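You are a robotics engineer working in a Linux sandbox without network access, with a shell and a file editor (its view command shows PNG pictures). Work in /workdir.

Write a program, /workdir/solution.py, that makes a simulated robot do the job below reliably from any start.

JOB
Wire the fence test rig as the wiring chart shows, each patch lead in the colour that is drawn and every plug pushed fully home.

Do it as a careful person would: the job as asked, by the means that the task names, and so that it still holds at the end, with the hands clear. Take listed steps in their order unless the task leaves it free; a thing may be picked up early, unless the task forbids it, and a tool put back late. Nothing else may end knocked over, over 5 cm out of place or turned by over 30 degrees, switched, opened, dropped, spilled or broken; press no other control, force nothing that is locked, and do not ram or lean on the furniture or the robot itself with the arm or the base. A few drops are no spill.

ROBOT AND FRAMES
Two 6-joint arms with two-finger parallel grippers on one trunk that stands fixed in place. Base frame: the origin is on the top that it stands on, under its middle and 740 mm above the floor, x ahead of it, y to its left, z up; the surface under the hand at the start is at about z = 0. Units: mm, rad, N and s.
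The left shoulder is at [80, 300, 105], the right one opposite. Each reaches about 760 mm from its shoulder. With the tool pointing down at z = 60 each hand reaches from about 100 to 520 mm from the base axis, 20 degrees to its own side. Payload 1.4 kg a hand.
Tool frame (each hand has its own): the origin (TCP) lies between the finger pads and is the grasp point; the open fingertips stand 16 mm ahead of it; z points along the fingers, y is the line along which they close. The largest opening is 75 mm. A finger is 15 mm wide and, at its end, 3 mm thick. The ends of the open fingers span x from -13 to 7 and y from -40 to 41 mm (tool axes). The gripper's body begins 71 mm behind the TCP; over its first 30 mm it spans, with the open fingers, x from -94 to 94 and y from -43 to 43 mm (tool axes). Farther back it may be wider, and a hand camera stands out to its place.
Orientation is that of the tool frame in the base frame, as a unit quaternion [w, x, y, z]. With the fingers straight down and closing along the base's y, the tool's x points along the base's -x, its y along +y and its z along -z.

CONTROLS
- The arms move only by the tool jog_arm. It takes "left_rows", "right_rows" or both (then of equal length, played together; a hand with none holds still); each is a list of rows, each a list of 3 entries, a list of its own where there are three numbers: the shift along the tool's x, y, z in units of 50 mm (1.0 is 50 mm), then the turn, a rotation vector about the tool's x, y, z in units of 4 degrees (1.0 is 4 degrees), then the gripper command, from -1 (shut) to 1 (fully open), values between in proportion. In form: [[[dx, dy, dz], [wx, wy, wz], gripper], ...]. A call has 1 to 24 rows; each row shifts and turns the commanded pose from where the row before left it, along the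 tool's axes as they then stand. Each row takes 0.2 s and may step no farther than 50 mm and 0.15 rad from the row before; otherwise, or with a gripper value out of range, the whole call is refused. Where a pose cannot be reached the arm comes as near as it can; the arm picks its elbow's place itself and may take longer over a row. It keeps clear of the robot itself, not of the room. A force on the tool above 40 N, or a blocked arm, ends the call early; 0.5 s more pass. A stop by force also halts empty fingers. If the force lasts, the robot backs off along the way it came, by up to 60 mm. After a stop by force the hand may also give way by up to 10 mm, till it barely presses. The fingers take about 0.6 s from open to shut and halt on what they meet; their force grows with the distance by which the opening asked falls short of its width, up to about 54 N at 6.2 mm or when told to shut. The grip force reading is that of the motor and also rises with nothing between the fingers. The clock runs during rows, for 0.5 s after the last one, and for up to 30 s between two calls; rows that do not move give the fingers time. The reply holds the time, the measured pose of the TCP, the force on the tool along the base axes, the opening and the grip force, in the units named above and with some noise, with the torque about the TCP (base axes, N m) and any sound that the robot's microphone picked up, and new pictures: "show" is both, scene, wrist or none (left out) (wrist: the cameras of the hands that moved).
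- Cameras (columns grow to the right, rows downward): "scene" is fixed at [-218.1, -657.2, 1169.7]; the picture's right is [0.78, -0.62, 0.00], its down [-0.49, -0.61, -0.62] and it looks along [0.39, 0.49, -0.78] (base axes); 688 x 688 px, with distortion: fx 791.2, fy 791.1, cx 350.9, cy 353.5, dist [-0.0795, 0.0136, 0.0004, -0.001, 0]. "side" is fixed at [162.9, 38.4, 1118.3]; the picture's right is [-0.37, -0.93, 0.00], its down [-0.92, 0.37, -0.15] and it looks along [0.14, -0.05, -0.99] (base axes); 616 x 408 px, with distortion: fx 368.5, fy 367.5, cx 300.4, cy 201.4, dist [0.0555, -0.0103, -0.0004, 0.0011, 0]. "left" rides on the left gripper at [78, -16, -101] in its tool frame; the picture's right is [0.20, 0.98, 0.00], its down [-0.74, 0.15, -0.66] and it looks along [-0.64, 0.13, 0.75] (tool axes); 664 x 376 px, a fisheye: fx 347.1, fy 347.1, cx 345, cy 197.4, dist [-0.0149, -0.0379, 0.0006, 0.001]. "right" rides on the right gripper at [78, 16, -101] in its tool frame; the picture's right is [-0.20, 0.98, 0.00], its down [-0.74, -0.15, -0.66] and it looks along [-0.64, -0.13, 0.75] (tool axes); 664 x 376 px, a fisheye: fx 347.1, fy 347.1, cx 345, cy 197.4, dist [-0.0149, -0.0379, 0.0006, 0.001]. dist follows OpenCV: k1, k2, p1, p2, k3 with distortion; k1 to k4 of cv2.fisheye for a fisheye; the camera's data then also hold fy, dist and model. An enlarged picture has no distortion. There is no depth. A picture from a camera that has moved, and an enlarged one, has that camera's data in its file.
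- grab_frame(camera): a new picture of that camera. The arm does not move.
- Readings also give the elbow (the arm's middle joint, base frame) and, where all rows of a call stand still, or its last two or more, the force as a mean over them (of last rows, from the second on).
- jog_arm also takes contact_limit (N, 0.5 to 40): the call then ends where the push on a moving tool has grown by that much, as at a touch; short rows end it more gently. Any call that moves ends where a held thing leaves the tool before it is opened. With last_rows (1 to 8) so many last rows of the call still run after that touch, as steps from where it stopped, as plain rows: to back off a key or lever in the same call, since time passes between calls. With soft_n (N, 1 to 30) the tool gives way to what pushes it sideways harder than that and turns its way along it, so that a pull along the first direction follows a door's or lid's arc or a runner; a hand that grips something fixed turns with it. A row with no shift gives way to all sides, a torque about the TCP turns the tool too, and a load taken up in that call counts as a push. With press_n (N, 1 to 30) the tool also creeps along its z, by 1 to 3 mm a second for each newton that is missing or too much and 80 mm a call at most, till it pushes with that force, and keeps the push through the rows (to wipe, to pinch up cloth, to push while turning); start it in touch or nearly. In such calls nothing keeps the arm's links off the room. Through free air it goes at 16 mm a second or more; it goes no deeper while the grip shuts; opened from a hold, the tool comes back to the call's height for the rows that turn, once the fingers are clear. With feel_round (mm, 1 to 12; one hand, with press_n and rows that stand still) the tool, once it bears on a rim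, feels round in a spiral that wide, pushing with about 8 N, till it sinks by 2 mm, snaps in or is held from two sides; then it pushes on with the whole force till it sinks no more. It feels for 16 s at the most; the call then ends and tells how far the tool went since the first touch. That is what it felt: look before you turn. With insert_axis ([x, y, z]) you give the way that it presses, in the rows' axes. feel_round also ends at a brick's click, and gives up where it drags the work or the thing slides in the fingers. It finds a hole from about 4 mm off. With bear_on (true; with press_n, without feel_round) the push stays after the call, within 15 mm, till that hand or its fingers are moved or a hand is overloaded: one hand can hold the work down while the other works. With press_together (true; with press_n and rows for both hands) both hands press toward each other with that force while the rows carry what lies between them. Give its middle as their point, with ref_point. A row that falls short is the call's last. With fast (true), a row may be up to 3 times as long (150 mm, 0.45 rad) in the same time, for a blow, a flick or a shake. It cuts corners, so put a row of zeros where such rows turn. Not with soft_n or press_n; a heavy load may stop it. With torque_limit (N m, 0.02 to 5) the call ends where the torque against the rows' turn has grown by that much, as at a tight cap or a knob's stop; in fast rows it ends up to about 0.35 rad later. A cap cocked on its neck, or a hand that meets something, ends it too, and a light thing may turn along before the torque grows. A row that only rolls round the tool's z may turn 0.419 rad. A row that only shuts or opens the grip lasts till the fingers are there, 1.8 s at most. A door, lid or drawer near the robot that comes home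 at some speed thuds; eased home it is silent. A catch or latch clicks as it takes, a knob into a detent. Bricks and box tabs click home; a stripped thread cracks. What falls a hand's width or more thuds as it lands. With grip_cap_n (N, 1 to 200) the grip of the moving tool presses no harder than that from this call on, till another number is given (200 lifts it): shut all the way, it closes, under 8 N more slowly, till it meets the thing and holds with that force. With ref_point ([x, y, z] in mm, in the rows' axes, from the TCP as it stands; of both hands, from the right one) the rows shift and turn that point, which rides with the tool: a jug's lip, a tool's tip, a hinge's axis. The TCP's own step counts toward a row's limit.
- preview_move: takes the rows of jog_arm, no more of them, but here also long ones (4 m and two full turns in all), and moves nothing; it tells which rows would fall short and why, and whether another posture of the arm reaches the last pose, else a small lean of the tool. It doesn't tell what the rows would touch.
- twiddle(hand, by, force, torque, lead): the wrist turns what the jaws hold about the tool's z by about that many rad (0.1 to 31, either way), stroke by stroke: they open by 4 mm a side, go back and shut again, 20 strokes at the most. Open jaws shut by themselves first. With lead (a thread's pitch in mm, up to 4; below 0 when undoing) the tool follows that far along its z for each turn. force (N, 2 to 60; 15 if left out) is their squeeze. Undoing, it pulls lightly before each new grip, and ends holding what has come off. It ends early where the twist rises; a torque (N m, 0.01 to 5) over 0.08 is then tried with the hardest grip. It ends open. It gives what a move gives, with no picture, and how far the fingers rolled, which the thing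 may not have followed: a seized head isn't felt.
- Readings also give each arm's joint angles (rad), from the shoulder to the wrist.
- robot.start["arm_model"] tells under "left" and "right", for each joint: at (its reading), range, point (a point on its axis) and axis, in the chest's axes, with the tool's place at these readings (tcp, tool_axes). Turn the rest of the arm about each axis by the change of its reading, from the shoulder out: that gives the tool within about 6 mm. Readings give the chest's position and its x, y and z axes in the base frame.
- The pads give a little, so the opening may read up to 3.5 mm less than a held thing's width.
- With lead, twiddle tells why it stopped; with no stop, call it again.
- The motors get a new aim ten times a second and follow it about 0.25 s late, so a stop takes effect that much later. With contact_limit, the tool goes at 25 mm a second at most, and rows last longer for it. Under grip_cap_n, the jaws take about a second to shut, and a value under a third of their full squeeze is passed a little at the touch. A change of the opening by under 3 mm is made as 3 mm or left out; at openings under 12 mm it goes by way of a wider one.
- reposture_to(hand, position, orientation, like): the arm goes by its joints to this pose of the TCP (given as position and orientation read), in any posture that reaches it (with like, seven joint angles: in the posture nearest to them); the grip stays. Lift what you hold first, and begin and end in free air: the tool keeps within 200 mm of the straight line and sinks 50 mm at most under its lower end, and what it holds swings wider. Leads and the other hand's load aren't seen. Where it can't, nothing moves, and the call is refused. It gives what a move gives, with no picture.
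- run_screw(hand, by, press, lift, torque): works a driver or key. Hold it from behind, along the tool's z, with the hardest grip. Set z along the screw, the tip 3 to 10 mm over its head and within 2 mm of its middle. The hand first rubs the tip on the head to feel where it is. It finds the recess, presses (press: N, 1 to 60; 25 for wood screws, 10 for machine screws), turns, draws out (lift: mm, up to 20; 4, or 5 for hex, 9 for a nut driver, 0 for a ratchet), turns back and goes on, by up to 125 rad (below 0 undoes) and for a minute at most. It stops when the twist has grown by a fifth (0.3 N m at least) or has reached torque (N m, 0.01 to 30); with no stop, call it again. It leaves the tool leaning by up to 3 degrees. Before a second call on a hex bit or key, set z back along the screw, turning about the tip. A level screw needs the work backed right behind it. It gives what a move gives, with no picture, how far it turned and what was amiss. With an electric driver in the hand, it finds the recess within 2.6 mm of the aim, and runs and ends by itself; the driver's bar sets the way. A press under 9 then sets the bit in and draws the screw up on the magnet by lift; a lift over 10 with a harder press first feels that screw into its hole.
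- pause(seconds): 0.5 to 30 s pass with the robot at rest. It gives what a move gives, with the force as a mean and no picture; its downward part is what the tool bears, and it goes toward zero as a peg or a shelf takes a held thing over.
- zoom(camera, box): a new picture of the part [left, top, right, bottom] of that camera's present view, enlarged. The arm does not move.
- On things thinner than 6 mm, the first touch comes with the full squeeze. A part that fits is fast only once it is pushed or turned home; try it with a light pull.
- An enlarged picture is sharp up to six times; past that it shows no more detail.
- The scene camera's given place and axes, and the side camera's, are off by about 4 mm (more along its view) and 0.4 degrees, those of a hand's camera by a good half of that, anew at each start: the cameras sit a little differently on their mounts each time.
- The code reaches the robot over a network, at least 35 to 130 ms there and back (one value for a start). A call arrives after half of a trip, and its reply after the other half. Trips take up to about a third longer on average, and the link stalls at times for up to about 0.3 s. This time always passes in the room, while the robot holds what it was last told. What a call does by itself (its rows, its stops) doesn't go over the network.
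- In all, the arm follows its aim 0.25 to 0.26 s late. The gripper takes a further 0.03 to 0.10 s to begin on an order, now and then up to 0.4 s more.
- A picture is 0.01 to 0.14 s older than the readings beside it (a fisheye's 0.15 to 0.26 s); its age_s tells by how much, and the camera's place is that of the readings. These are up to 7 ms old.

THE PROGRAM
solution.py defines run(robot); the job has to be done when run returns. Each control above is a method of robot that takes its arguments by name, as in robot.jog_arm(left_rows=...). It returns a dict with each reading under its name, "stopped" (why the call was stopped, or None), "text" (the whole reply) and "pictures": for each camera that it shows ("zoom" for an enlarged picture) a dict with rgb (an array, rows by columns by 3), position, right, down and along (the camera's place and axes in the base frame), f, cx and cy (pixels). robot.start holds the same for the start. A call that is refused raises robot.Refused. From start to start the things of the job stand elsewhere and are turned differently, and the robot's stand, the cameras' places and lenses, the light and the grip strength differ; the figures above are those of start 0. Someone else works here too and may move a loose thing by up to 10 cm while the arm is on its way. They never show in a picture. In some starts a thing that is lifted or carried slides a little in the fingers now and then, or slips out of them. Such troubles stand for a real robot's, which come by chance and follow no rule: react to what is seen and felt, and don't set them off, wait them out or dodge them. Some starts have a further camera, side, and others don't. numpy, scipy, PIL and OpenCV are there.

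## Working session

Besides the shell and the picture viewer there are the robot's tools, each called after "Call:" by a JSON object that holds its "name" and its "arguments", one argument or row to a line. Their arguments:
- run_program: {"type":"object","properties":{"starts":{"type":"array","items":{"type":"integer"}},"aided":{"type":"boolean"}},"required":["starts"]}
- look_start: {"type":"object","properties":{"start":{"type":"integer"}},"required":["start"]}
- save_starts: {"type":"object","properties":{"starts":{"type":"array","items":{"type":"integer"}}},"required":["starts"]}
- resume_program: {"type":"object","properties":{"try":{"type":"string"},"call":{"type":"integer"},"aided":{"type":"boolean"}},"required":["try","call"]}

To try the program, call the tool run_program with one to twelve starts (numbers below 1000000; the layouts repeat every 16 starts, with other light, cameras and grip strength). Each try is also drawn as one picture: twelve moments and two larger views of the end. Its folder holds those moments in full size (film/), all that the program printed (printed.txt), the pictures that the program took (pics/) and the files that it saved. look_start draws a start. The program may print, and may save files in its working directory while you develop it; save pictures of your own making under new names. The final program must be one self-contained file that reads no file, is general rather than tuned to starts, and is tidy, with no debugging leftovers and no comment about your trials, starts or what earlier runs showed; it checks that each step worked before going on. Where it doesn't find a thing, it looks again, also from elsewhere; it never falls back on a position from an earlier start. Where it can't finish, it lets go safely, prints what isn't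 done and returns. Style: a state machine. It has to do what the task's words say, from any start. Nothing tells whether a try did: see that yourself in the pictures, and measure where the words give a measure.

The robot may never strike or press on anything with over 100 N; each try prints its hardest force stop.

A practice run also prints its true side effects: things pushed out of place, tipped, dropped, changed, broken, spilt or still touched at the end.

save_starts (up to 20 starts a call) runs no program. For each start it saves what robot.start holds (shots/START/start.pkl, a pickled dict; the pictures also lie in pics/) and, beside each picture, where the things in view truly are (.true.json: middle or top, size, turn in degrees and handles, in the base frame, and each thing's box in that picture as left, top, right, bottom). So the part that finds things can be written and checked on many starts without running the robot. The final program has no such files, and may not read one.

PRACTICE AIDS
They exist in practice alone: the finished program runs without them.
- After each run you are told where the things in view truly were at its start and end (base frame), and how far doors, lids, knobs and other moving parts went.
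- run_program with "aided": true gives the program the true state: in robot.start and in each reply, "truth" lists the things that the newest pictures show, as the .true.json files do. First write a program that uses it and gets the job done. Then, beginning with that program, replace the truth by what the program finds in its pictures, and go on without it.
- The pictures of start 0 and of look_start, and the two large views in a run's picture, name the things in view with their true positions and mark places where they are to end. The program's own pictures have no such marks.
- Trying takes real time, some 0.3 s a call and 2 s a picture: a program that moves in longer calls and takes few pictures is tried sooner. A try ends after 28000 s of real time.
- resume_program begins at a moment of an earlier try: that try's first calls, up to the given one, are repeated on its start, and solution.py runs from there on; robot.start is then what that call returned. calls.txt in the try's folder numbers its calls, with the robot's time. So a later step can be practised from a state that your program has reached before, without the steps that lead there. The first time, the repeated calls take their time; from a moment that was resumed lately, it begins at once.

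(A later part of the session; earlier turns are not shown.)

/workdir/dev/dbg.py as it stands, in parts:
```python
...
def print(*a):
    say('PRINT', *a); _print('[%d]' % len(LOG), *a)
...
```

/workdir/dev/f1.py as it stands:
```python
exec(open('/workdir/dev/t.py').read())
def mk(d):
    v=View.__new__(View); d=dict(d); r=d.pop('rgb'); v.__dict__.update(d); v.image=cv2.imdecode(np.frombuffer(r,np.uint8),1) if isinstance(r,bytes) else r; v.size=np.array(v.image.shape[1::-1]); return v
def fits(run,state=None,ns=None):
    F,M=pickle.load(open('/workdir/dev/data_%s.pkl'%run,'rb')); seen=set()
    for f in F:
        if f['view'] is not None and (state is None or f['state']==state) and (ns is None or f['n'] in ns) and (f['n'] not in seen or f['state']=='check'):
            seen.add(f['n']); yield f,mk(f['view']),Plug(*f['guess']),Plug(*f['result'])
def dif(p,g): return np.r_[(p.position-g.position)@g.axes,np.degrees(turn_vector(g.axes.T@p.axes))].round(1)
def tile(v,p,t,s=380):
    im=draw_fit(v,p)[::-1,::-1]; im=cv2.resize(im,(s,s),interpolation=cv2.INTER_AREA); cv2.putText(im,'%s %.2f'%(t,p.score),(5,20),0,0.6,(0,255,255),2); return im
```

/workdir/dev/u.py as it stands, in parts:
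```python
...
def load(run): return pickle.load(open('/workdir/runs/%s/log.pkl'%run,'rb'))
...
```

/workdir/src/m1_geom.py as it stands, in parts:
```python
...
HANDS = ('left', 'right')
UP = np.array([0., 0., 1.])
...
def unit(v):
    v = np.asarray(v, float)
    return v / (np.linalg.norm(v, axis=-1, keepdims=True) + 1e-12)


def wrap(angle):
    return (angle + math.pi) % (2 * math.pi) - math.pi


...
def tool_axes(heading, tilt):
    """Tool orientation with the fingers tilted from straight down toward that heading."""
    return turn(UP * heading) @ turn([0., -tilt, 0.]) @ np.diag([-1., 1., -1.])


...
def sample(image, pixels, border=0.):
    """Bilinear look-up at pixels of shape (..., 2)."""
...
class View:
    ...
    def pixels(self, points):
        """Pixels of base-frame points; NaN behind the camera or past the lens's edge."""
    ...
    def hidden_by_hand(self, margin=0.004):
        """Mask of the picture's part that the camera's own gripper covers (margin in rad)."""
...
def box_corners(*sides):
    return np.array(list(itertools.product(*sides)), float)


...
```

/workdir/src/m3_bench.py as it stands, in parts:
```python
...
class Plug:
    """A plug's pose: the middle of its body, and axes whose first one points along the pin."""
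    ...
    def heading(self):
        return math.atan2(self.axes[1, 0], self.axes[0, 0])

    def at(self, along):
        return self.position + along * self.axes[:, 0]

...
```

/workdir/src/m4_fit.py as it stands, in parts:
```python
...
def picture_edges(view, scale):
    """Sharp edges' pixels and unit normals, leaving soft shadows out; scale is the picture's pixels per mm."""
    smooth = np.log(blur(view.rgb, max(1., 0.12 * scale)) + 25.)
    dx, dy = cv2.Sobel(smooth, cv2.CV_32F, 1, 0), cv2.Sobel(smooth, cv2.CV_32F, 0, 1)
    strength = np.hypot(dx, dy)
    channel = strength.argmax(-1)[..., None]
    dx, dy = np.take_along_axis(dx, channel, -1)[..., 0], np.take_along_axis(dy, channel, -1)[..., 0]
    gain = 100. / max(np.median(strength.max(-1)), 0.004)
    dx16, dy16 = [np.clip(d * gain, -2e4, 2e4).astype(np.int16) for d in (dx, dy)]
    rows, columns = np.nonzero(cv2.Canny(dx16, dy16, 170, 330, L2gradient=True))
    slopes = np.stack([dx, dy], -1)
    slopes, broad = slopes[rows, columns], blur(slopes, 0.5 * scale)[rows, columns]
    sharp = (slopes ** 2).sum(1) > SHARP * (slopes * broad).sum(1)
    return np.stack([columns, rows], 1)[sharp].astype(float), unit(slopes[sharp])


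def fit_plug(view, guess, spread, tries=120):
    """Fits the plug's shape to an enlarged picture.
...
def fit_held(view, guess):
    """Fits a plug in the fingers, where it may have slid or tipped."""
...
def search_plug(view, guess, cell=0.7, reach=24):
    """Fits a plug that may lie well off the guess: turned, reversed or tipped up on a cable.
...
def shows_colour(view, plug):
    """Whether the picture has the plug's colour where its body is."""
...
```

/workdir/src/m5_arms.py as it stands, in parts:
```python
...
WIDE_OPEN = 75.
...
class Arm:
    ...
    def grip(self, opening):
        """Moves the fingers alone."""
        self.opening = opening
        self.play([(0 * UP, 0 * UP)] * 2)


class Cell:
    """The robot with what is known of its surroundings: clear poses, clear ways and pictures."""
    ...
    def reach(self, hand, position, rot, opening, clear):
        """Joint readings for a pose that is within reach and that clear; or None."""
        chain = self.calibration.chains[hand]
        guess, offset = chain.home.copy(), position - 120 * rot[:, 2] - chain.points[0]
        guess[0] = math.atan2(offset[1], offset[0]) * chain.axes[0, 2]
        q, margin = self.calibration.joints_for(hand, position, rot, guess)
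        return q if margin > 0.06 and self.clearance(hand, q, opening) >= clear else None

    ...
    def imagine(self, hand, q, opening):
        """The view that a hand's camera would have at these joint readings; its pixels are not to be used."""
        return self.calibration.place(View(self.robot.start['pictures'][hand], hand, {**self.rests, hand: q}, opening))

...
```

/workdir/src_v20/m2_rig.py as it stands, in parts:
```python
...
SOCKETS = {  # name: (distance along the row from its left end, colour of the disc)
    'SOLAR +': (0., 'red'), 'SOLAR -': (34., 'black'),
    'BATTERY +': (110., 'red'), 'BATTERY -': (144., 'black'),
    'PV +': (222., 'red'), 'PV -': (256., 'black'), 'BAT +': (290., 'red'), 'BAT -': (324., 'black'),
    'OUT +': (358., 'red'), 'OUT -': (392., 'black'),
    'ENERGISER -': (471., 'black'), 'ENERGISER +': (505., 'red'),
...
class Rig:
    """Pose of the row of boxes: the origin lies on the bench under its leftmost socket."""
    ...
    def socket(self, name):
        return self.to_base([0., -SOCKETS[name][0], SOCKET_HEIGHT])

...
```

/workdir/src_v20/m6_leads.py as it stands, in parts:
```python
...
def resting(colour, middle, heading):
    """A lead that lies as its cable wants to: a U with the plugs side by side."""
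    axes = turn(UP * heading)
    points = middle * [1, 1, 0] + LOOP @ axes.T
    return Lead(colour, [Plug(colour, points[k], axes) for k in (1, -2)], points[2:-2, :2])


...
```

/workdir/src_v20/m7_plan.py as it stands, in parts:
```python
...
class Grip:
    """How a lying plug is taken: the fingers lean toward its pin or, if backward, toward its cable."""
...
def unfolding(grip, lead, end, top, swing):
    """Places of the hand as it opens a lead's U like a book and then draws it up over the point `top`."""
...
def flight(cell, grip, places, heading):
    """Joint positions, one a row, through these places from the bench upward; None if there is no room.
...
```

View /workdir/v/b.jpg

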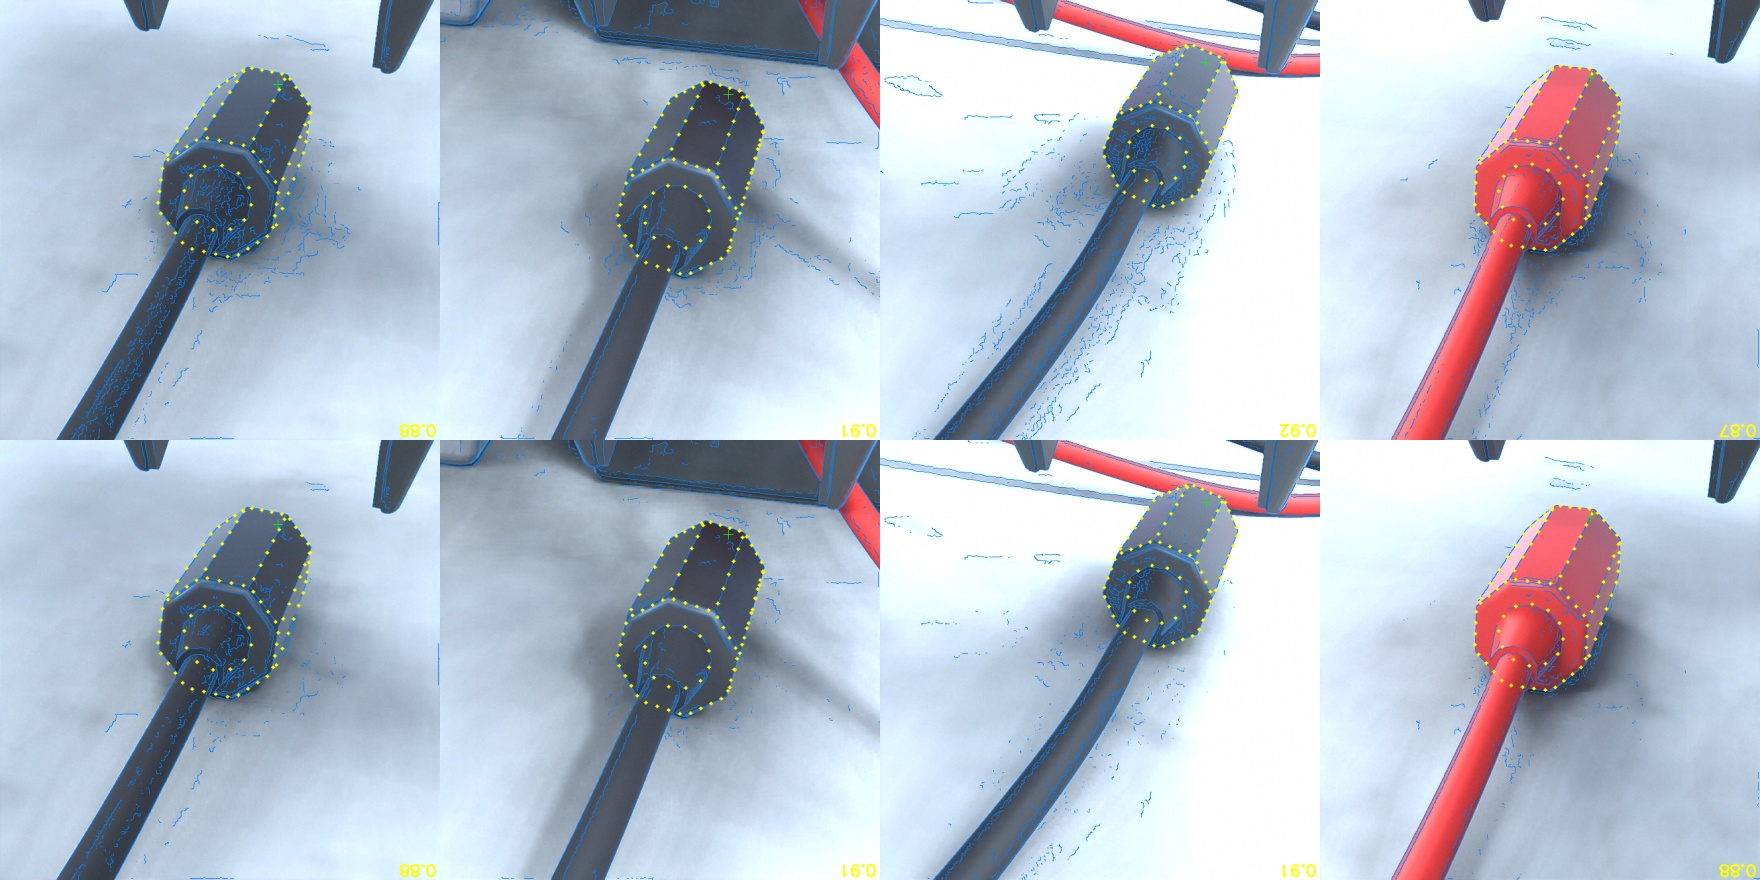

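```bash
cd /workdir; cat > dev/f4.py <<'E'
exec(open('/workdir/dev/f1.py').read())
SHARP=1.8; out=[]
for run in sys.argv[1:]:
    for f,v,g,r in fits(run):
        st=f['state']
        if st=='inspect':
            p=fit_plug(v,g,(3.5, 3., 2., 0.2, 0.06, 0.09)); a=p.score
            if p.score<0.82: p=max(p,search_plug(v,g),key=lambda x:x.score)
        elif st=='aim': p=fit_held(v,g); a=p.score
        elif st=='release': p=fit_plug(v,g,(3., 1.5, 1.5, 0.2, 0.04, 0.04)); a=p.score
        else: p=fit_plug(v,g,(5., 1.5, 0.7, 0.2, 0.04, 0.04)); a=p.score
        out.append((run,st,f['n'],r.score,a,p.score,dif(p,r),p.position,p.axes,p.colour,shows_colour(v,p)))
pickle.dump(out,open('/tmp/f4_%s.pkl'%sys.argv[1],'wb'))
E
(OMP_NUM_THREADS=1 python dev/f4.py 020_start1 020_start10 019_start0 019_start4 019_start7 &) ; OMP_NUM_THREADS=1 python dev/f4.py 020_start12 019_start2 019_start1 019_start5; sleep 20; while pgrep -f f4.py >/dev/null; do sleep 3; done
python - <<'E'
import pickle,glob,numpy as np
np.set_printoptions(precision=1,suppress=True)
o=sum([pickle.load(open(f,'rb')) for f in glob.glob('/tmp/f4_*.pkl')],[])
for st in('inspect','aim','release','check'):
    r=[x for x in o if x[1]==st]; print(st,len(r),np.histogram([x[5] for x in r],[0,.5,.6,.65,.7,.75,.8,.85,.9,1])[0],'mean change of good %.3f'%np.mean([x[5]-x[3] for x in r if x[3]>0.8] or [0]))
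    for x in r:
        if x[5]<0.78 or x[3]>0.8 and np.abs(x[6][:3]).max()>2.5 or not x[10]: print('   ',x[0],x[2],x[9],'%.2f %.2f %.2f'%x[3:6],x[6],x[10])
E
```

```text
inspect 241 [  0   0   2   2   4   7  26 118  82] mean change of good -0.002
    019_start2 448 black 0.52 0.44 0.77 [  -8.9   -4.3    4.1    0.     7.8 -158.1] True
    019_start1 353 yellow 0.82 0.77 0.77 [ 0.3 -0.1 -0.2 -1.2  0.  -0.4] True
    019_start1 526 black 0.72 0.68 0.74 [-3.4 -1.1  5.8 -3.5  4.2  1.2] True
    019_start1 568 black 0.47 0.54 0.71 [-7.6  5.4  3.3  4.8 28.8  2.8] True
    019_start1 578 black 0.33 0.41 0.65 [14.4 -6.8  5.  -2.  16.7  0.8] True
    019_start1 588 black 0.33 0.28 0.67 [ 3.  -8.2  5.6 -2.4 35.  -4.2] True
    019_start1 598 black 0.32 0.28 0.65 [ 1.7 -2.4  4.1  1.1 34.4 -8.7] True
    019_start1 641 black 0.36 0.37 0.72 [-3.3 -1.7  4.5 -0.  -8.7 -4.7] True
    019_start1 671 black 0.36 0.31 0.77 [-1.8  0.   8.6  2.7 -8.  -9.4] True
    020_start1 434 black 0.78 0.67 0.70 [-2.4 -0.7  3.7  0.1  1.4  0.7] True
    020_start1 624 red 0.82 0.89 0.89 [-3.1 -0.7  1.7 -0.6  2.4  1.3] True
    019_start0 178 yellow 0.81 0.80 0.90 [-5.   0.3  2.  -1.2  0.7  0.1] True
    019_start0 581 red 0.73 0.71 0.71 [-0.3 -0.   0.1  0.4  0.2 -0.1] True
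    019_start0 625 red 0.52 0.50 0.77 [-3.5 -0.1  5.8 -2.   0.1 -5.5] True
    019_start4 380 red 0.80 0.77 0.77 [ 0.  -0.  -0.  -0.1  0.3  0. ] True
aim 73 [ 0  0  0  0  0  2 31 39  1] mean change of good -0.006
    020_start1 121 black 0.83 0.87 0.87 [-3.1  0.3  0.6 -0.5  0.3  0.5] True
    020_start1 696 red 0.83 0.78 0.78 [ 0.1  0.  -0.   0.2 -0.   0. ] True
release 64 [ 1  0  0  0  0  0  1 34 28] mean change of good -0.004
    020_start12 129 black 0.91 0.91 0.91 [ 0. -0. -0. -0. -0. -0.] False
    020_start12 267 black 0.92 0.91 0.91 [ 0.  -0.  -0.  -0.1 -0.1  0.1] False
    020_start12 619 black 0.90 0.91 0.91 [-0.1 -0.   0.   0.1  0.1 -0. ] False
    019_start2 284 black 0.89 0.87 0.87 [ 0.1  0.  -0.  -0.2 -0.  -0. ] False
    019_start2 326 black 0.90 0.90 0.90 [-0.  0.  0.  0.  0.  0.] False
    019_start2 396 black 0.90 0.90 0.90 [ 0.3 -0.  -0.1  0.1 -0.4 -0. ] False
    019_start2 472 black 0.91 0.91 0.91 [ 0.  0. -0.  0. -0.  0.] False
    020_start1 105 black 0.91 0.90 0.90 [ 0. -0. -0. -0.  0.  0.] False
    020_start1 198 black 0.90 0.90 0.90 [-1.3 -0.2  0.4 -0.2  0.8  0.5] False
    020_start1 591 black 0.34 0.18 0.18 [ 0.2  0.3  0.2 -4.7  0.4  1.5] True
    020_start10 95 black 0.90 0.90 0.90 [ 0.6 -0.1 -0.2  0.1 -0.5 -0. ] False
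    020_start10 248 black 0.92 0.92 0.92 [ 0.  0. -0. -0. -0. -0.] False
    020_start10 501 black 0.91 0.91 0.91 [ 0.  0.  0. -0. -0.  0.] False
check 12 [0 0 0 0 3 9 0 0 0] mean change of good 0.000
    020_start12 718 red 0.76 0.75 0.75 [0.1 0.  0.  0.3 2.  0.5] True
    020_start12 718 black 0.70 0.70 0.70 [-0.   0.  -0.1 -0.   0.2  0. ] True
    020_start12 719 black 0.78 0.77 0.77 [-0.   0.   0.   0.1  0.  -0. ] True
    020_start10 618 yellow 0.76 0.76 0.76 [-0. -0.  0. -0.  0.  0.] True
    020_start10 619 yellow 0.76 0.76 0.76 [ 0. -0. -0.  0. -0.  0.] True
    020_start10 619 green 0.79 0.76 0.76 [ 0.  -0.  -0.   0.1 -0.  -0.1] True
    019_start4 561 red 0.76 0.76 0.76 [-0. -0.  0.  0.  0. -0.] True
    019_start4 561 black 0.73 0.73 0.73 [ 0.  0. -0.  0. -0. -0.] True
    019_start4 562 black 0.78 0.76 0.76 [ 0.  -0.  -0.  -0.2  0.   0. ] True
    019_start4 562 red 0.69 0.70 0.70 [-0.  -0.  -0.  -0.1  0.1 -0.1] True
```

```bash
cd /workdir; sed -i 's/> SHARP \*/> 1.8 */' src/m4_fit.py; cat > dev/c1.py <<'E'
exec(open('/workdir/dev/t.py').read())
st=pickle.load(open(glob.glob('/workdir/shots/*/start.pkl')[0],'rb'))
class R: start=st
cell=Cell(R); cell.filled+=list(SOCKETS); names=list(SOCKETS)
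for depth,z,tilt in ((55,130,0),(60,110,0.3),(75,110,0.3),(60,110,0.5),(75,110,0.5),(75,100,0.5),(60,110,0.7),(90,110,0.3)):
    bad=[0]*8; ang=[]
    for x,y,h in itertools.product((415,450,485),(210,310,415),(-0.06,0,0.06)):
        rig=cell.calibration.rig=Rig(x,y,h)
        for k in range(8):
            m=(rig.socket(names[2*k])+rig.socket(names[2*k+1]))/2; hand=HANDS[int(m[1]<0)]
            q=cell.reach(hand,m*[1,1,0]-depth*rig.axes[:,0]+z*UP,tool_axes(h,tilt),WIDE_OPEN,8.)
            if q is None: bad[k]+=1; continue
            v=cell.imagine(hand,q,WIDE_OPEN); hid=v.hidden_by_hand(0.).astype(np.float32)
            pts=np.vstack([rig.socket(n)+box_corners((-27,-14,0),(-8,8),(0,))@rig.axes.T for n in names[2*k:2*k+2]])
            r=m-14*rig.axes[:,0]-v.origin; ang.append((np.degrees(np.arcsin(-unit(r)[2])),np.linalg.norm(r),sample(hid,v.pixels(pts),1.).mean()))
    print(depth,z,tilt,bad,np.mean(ang,0))
E
python dev/c1.py; ls shots
```

```text
55 130 0 [27, 27, 21, 23, 22, 15, 12, 12] [ 58.37 228.94   0.  ]
60 110 0.3 [0, 0, 0, 0, 0, 0, 0, 0] [ 44.35 211.15   0.  ]
75 110 0.3 [0, 0, 0, 0, 0, 0, 0, 0] [ 41.66 222.07   0.  ]
60 110 0.5 [0, 0, 0, 0, 0, 0, 0, 0] [ 37.54 205.92   0.  ]
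75 110 0.5 [0, 0, 0, 0, 0, 0, 0, 0] [ 35.15 217.95   0.  ]
75 100 0.5 [0, 0, 0, 0, 0, 0, 0, 0] [ 32.94 212.35   0.  ]
60 110 0.7 [0, 0, 0, 0, 0, 0, 0, 0] [ 30.66 198.72   0.  ]
90 110 0.3 [0, 0, 0, 0, 0, 0, 0, 0] [ 39.22 233.43   0.  ]
0
1
10
11
12
13
14
15
2
3
4
5
6
7
8
9
```

```bash
cd /workdir; cat > dev/l1.py <<'E'
exec(open('/workdir/dev/t.py').read())
rows=[]
for run in ('020_start1','020_start10','020_start12','019_start2','019_start4','019_start5','019_start7','019_start0','019_start1'):
    F,M=pickle.load(open('/workdir/dev/data_%s.pkl'%run,'rb')); st=pickle.load(open('/workdir/shots/%s/start.pkl'%run.split('start')[1],'rb'))
    class R: start=st
    cell=Cell(R)
    for a,b in zip(M,M[1:]):
        if a['landing'] and b['n']-a['n']>12:
            L=[Plug(*e) for e in a['landing']]; c=[[Plug(*e) for e in l[1]] for l in b['leads'] if l[0]==L[0].colour and not any(isinstance(e,str) for e in l[1])]
            if not c: continue
            g=min(c,key=lambda e:sum(np.linalg.norm(x.position-y.position) for x,y in zip(e,L))); e=a['end']; grip=Grip(*a['grip'])
            cell.calibration.rig=Rig(*a['rig']); cell.filled[:]=a['filled']; land=resting(L[0].colour,(L[0].position+L[1].position)/2,L[0].heading)
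            sw=next((s for s in (1.,.6,.2) if flight(cell,grip,unfolding(grip,land,e,land.ends[1-e].at(20.),s),grip.heading(L[e]))),0)
            d=lambda k:np.r_[((g[k].position-L[k].position)@L[k].axes)[:2]*[1,1-2*k],np.degrees(wrap(g[k].heading-L[k].heading))*(1-2*k)]
            rows.append((sw,grip.tilt,run,a['n'],d(e),d(1-e)))
for sw in (1.,.6,.2,0):
    r=[x for x in rows if x[0]==sw]
    if r:
        print('swing',sw,len(r),'held med',np.median([x[4] for x in r],0),'p80',np.percentile(np.abs([x[4] for x in r]),80,0),'other med',np.median([x[5] for x in r],0),'p80',np.percentile(np.abs([x[5] for x in r]),80,0))
        for x in r:
            if np.abs(np.r_[x[4],x[5]]).max()>32: print('    ',x[2],x[3],'%.1f'%x[1],x[4].round(),x[5].round())
E
python dev/l1.py
```

```text
swing 1.0 47 held med [ 2.86  0.21 -1.16] p80 [10.16  5.1  18.86] other med [-6.42 -7.61  3.48] p80 [38.01 21.01 23.2 ]
     020_start1 68 0.7 [14.  9. 19.] [ 70.  -1. -16.]
     020_start1 273 0.7 [ 1. -3.  2.] [44. 14. -5.]
     020_start10 439 0.7 [9. 8. 3.] [  18.  -14. -177.]
     020_start12 69 0.3 [-15.   5. 169.] [  7. -21. -11.]
     020_start12 310 0.7 [5. 2. 7.] [ 43.  -8. -12.]
     020_start12 384 0.7 [ -6. -27. 174.] [-17. -54. 175.]
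     020_start12 410 0.7 [-20.   8. 179.] [-50. -14.   1.]
     019_start2 68 0.7 [-13.   4. 157.] [-31.  12.  18.]
     019_start5 517 0.7 [12. -6. 33.] [-26.  -9. 133.]
     019_start0 370 0.7 [-3. -3. -8.] [-39. -57. -28.]
     019_start0 391 0.7 [ 7. -0. -6.] [ 33. -72. -24.]
     019_start0 413 0.7 [  25. -306.   -8.] [-79. 382. 168.]
     019_start1 66 0.7 [ 10.  -8. -20.] [-61.  32.  34.]
     019_start1 86 0.7 [5. 3. 7.] [ 56. -14. -16.]
     019_start1 371 0.7 [-152.  -18. -176.] [ -5. -46.  26.]
     019_start1 391 0.7 [-0. -1. -1.] [-44. -15. -43.]
     019_start1 522 0.0 [5. 4. 3.] [44.  1.  4.]
swing 0.6 13 held med [ 1.92 -0.13 -1.61] p80 [ 5.17  4.52 12.49] other med [ 9.93 -6.78  1.2 ] p80 [40.65 21.21 21.5 ]
     019_start2 176 0.7 [0. 4. 0.] [49. 22.  1.]
     019_start2 544 0.7 [ 2. -6. -0.] [-24. -64. -29.]
     019_start5 499 0.7 [ -2.   4. 173.] [  -1.  -13. -171.]
     019_start0 709 0.0 [ 36. -57.   4.] [-171. -113. -163.]
     019_start0 819 0.7 [   2.   -0. -154.] [56. 18. -6.]
swing 0.2 12 held med [5.96 0.64 0.85] p80 [10.48  4.28 16.89] other med [33.01 12.85  3.49] p80 [72.03 33.29 12.44]
     020_start1 448 0.7 [16. 16. 29.] [ 77.   4. -17.]
     020_start1 465 0.7 [13. 18. 48.] [105.  34. -18.]
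     020_start1 482 0.7 [ 2. -0.  5.] [ 39.   9. -11.]
     020_start10 533 0.7 [ 4. -2.  0.] [23. 52. 13.]
     019_start4 333 0.7 [11. -1. -6.] [ 54. -30. -11.]
     019_start7 393 0.3 [ 7.  3. 19.] [82. 47. -1.]
     019_start7 460 0.7 [6. 1. 0.] [49. -3.  4.]
```

```bash
cd /workdir; cat dev/ps.py; cat dev/fake.py | head -70
```

```text
"""planner dry run with ideal outcomes"""
exec(open('/workdir/dev/t.py').read())
TINT={'red':(1.5,.25,.25),'black':(.3,.3,.3),'green':(.3,.95,.4),'yellow':(1.7,1.4,.15)}
def setup(s):
    class R: start=pickle.load(open('/workdir/shots/%d/start.pkl'%s,'rb'))
    d=pickle.load(open('/workdir/dev/first%d.pkl'%s,'rb')); cell=Cell(R); cal=cell.calibration; cal.values[-3:]=d['values'][-3:]; cal.rig=Rig(*d['values'][-3:])
    b=Bench(cal,cell.filled); h,w=d['quality'].shape; o=(slice(160,None),slice(32,32+1344)) if h==512 else (slice(None),)*2
    b.rgb[o]=d['rgb']; b.quality[o]=d['quality']; b.maps=likeness(b.rgb); b.sighted=[(q,Plug(c,p,a,sc)) for q,c,p,a,sc in d['sighted']]
    return cell,b,Planner(cell,b)
P=lambda p: tuple(int(round(x)) for x in Bench.cell(np.asarray(p)[:2]))
def draw(b,rig,stack):
    b.rgb[:]=1; b.quality[:]=1
    for l in stack:
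        cv2.polylines(b.rgb,[np.array([P(p) for p in l.path])],False,TINT[l.colour],4)
        for k in l.loose: cv2.fillConvexPoly(b.rgb,np.array([P(p) for p in l.ends[k].around((-13,13),(-7,7))[[0,1,3,2]]]),TINT[l.colour])
    b.maps=likeness(b.rgb)
def image(b,rig,txt):
    im=np.clip(b.rgb[...,::-1]*150,0,255).astype(np.uint8).copy()
    for lo,hi in BOXES: cv2.polylines(im,[np.array([P(p) for p in rig.to_base(box_corners((lo[0],hi[0]),(lo[1],hi[1]),(0,)))[[0,1,3,2]]])],True,(255,255,255),2)
    cv2.polylines(im,[np.array([P(p) for p in rig.to_base(box_corners((-540,330),(-935,265),(0,)))[[0,1,3,2]]])],True,(0,0,0),2)
    for y in (300,-300): cv2.circle(im,P((80,y)),45,(0,0,0),2)
    cv2.putText(im,txt,(300,40),0,1.3,(255,255,255),2); return im
def dry(s,noise=0.,seed=0):
    rng=np.random.default_rng(seed)
    cell,b,pl=setup(s); rig=cell.calibration.rig
    leads=[l for c in COLOURS for l in find_leads(b,c,[])]
    name={l:'%s%d'%(l.colour[0].upper() if l.colour!='black' else 'K',rig.along(l.ends[0].position)+25) for l in leads}
    cov={l:pl.covers(l,leads) for l in leads}
    print('start',s,'covers',{name[l]:{name.get(o):len(p) for o,p in c.items()} for l,c in cov.items() if c})
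    stack=sorted(leads,key=lambda l:-sum(map(len,cov[l].values()))); out=[]; ims=[]; t0=time.process_time(); n=0
    while len(cell.filled)<16 and n<45:
        n+=1; m=pl.choose([l for l in stack if l.loose])
        if m is None: out.append('NONE'); ims.append(image(b,rig,'none')); break
        l=m.lead
        if m.socket:
            wire=next(w for w in CHART if m.socket in w)
            if len(l.loose)==2:
                first=m.plug; l.ends=pl.aftermath(l,m.end,wire).ends; o=l.ends[1-m.end]; a,c=end_point(rig,m.socket),o.at(-21.)
                t=np.linspace(0,1,60)[:,None]; l.path=((1-t)**3*c+3*(1-t)**2*t*o.at(-150.)+3*(1-t)*t*t*(a-190*rig.axes[:,0])+t**3*a)[:,:2]
                sn=pl.snag(np.array([first.position,o.position,o.at(18.)])); out.append('%s>W%d%s'%(name[l],CHART.index(wire)+1,'!%.1f,%.1f'%(sn[0],sn[1:].max()) if sn.max()>0.6 else ''))
            else: l.ends[m.end]=m.socket; l.path=arch(rig,wire)[:,:2]
            cell.filled.append(m.socket); pl.laid.clear()
        elif m.flight:
            mid=(m.landing.ends[0].position+m.landing.ends[1].position)/2
            new=resting(l.colour,mid+rng.normal(size=3)*noise,m.spot.heading+rng.normal()*noise/70)
            l.ends=new.ends; l.path=np.linspace(new.path[:-1],new.path[1:],6,endpoint=False).transpose(1,0,2).reshape(-1,2); pl.laid.append(l.ends[0].position)
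            out.append('[%s %s u%.0f d%.0f h%.0f]'%(name[l],m.grip.hand[0],rig.along(mid),-rig.to_rig(mid)[0],math.degrees(m.spot.heading-rig.heading)))
        else: l.ends[m.end]=Plug(l.colour,m.spot.position,m.spot.axes); out.append('(shift %s)'%name[l]); pl.laid.append(m.spot.position)
        stack.remove(l); stack.append(l); draw(b,rig,stack)
        if m.flight: ims.append(image(b,rig,'%d: %s'%(s,out[-1])))
    print('  ',n,'moves cpu %.0f:'%(time.process_time()-t0),' '.join(out)); return ims
if __name__=='__main__':
    ims=[]
    for s in sys.argv[2:]: ims+=dry(int(s),float(sys.argv[1]))
    sheet([cv2.resize(i,None,fx=0.42,fy=0.42,interpolation=cv2.INTER_AREA) for i in ims[:18]],3,'/workdir/v/a%s.jpg'%sys.argv[2])
import sys; sys.argv=['x']
exec(open('/workdir/dev/ps.py').read().split("if __name__")[0])
class Fake:
    class Refused(Exception): pass
    def __init__(s,start):
        s.start=start; s.r=dict(start); s.ch={h:Chain(start,h) for h in HANDS}; s.q={h:read_joints(start,h,s.ch[h]) for h in HANDS}; s.fail=[]; s.width=13.5
    def jog_arm(s,**kw):
        h=list(kw)[0][:-5]; p,R=s.ch[h].pose(s.q[h]); rows=kw[h+'_rows']; assert 1<=len(rows)<=24
        f=s.fail.pop(0) if s.fail else None
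        for a,b,g in rows[:max(1,len(rows)//2)] if f else rows:
            assert np.linalg.norm(a)<=1 and np.linalg.norm(b)*4<=8.6 and -1<=g<=1
            p=p+R@np.array(a)*50; R=R@turn(np.radians(np.array(b)*4)); s.q[h],m=s.ch[h].solve(p,R,s.q[h])
        r=s.r=dict(s.r); r[h+'_position']=s.ch[h].pose(s.q[h])[0].tolist(); r[h+'_joint angles']=np.insert(s.q[h],2,0).tolist(); r[h+'_gripper_width']=max(s.width,(g+1)*37.5)
        r['stopped']='force' if f=='stop' else None; r['text']='out of reach' if f=='reach' else ''; return r
cell,b,pl=setup(2); job=Job(Fake(cell.robot.start)); cell.robot=job.cell.robot; job.cell,job.calibration,job.bench,job.planner=cell,cell.calibration,b,pl; rb=cell.robot
leads=[l for c in COLOURS for l in find_leads(b,c,[])]; print(len(leads),len([l for c in COLOURS for l in find_leads(b,c,leads)])); job.leads=leads
def prep(m):
    job.move,job.arm=m,cell.arms[m.grip.hand]; p,R=m.grip.pose(m.plug); cell.travel(job.arm,cell.reach(job.arm.hand,p+HOVER*UP,R,27.,0.),27.); return job.grasp()
m=pl.choose(leads); print(prep(m)); rb.fail=[None,'reach']; print(job.relay(),m.plug.position,m.spot.position)
l=leads[3]; m=Move(l,0,next(g for g in GRIPS if pl.can_grasp(g,l.ends[0])),'PV +'); p0=m.plug.position; print(prep(m),job.lay_down(),p0,m.plug.position)
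l=leads[4]; m=Move(l,1,next(g for g in GRIPS if pl.can_grasp(g,l.ends[1])),'PV +'); p0=m.plug.position; print(prep(m),job.recover(),job.lay_down(),p0,m.plug.position)
l=leads[5]; m=Move(l,1,next(g for g in GRIPS if pl.can_grasp(g,l.ends[1])),'PV +'); print(prep(m),job.recover(),job.recover(),job.arm.held)
cell,b,pl=setup(2); cell.robot=rb; cell.reply=rb.r; job.cell,job.calibration,job.bench,job.planner=cell,cell.calibration,b,pl
for a in cell.arms.values(): a.aim=a.joints
l=[l for c in COLOURS for l in find_leads(b,c,[])][1]; job.move=pl.tugging(l,0); job.arm=cell.arms[job.move.grip.hand]; rb.width=2.; print(job.tug())
cell.filled.append('PV +'); l.ends[1]='PV +'; print(pl.shifting(l,0,'SOLAR +').spot); print([(x.colour,[type(e).__name__ for e in x.ends]) for x in find_leads(b,'red',[l])]); print(job.finish())
```

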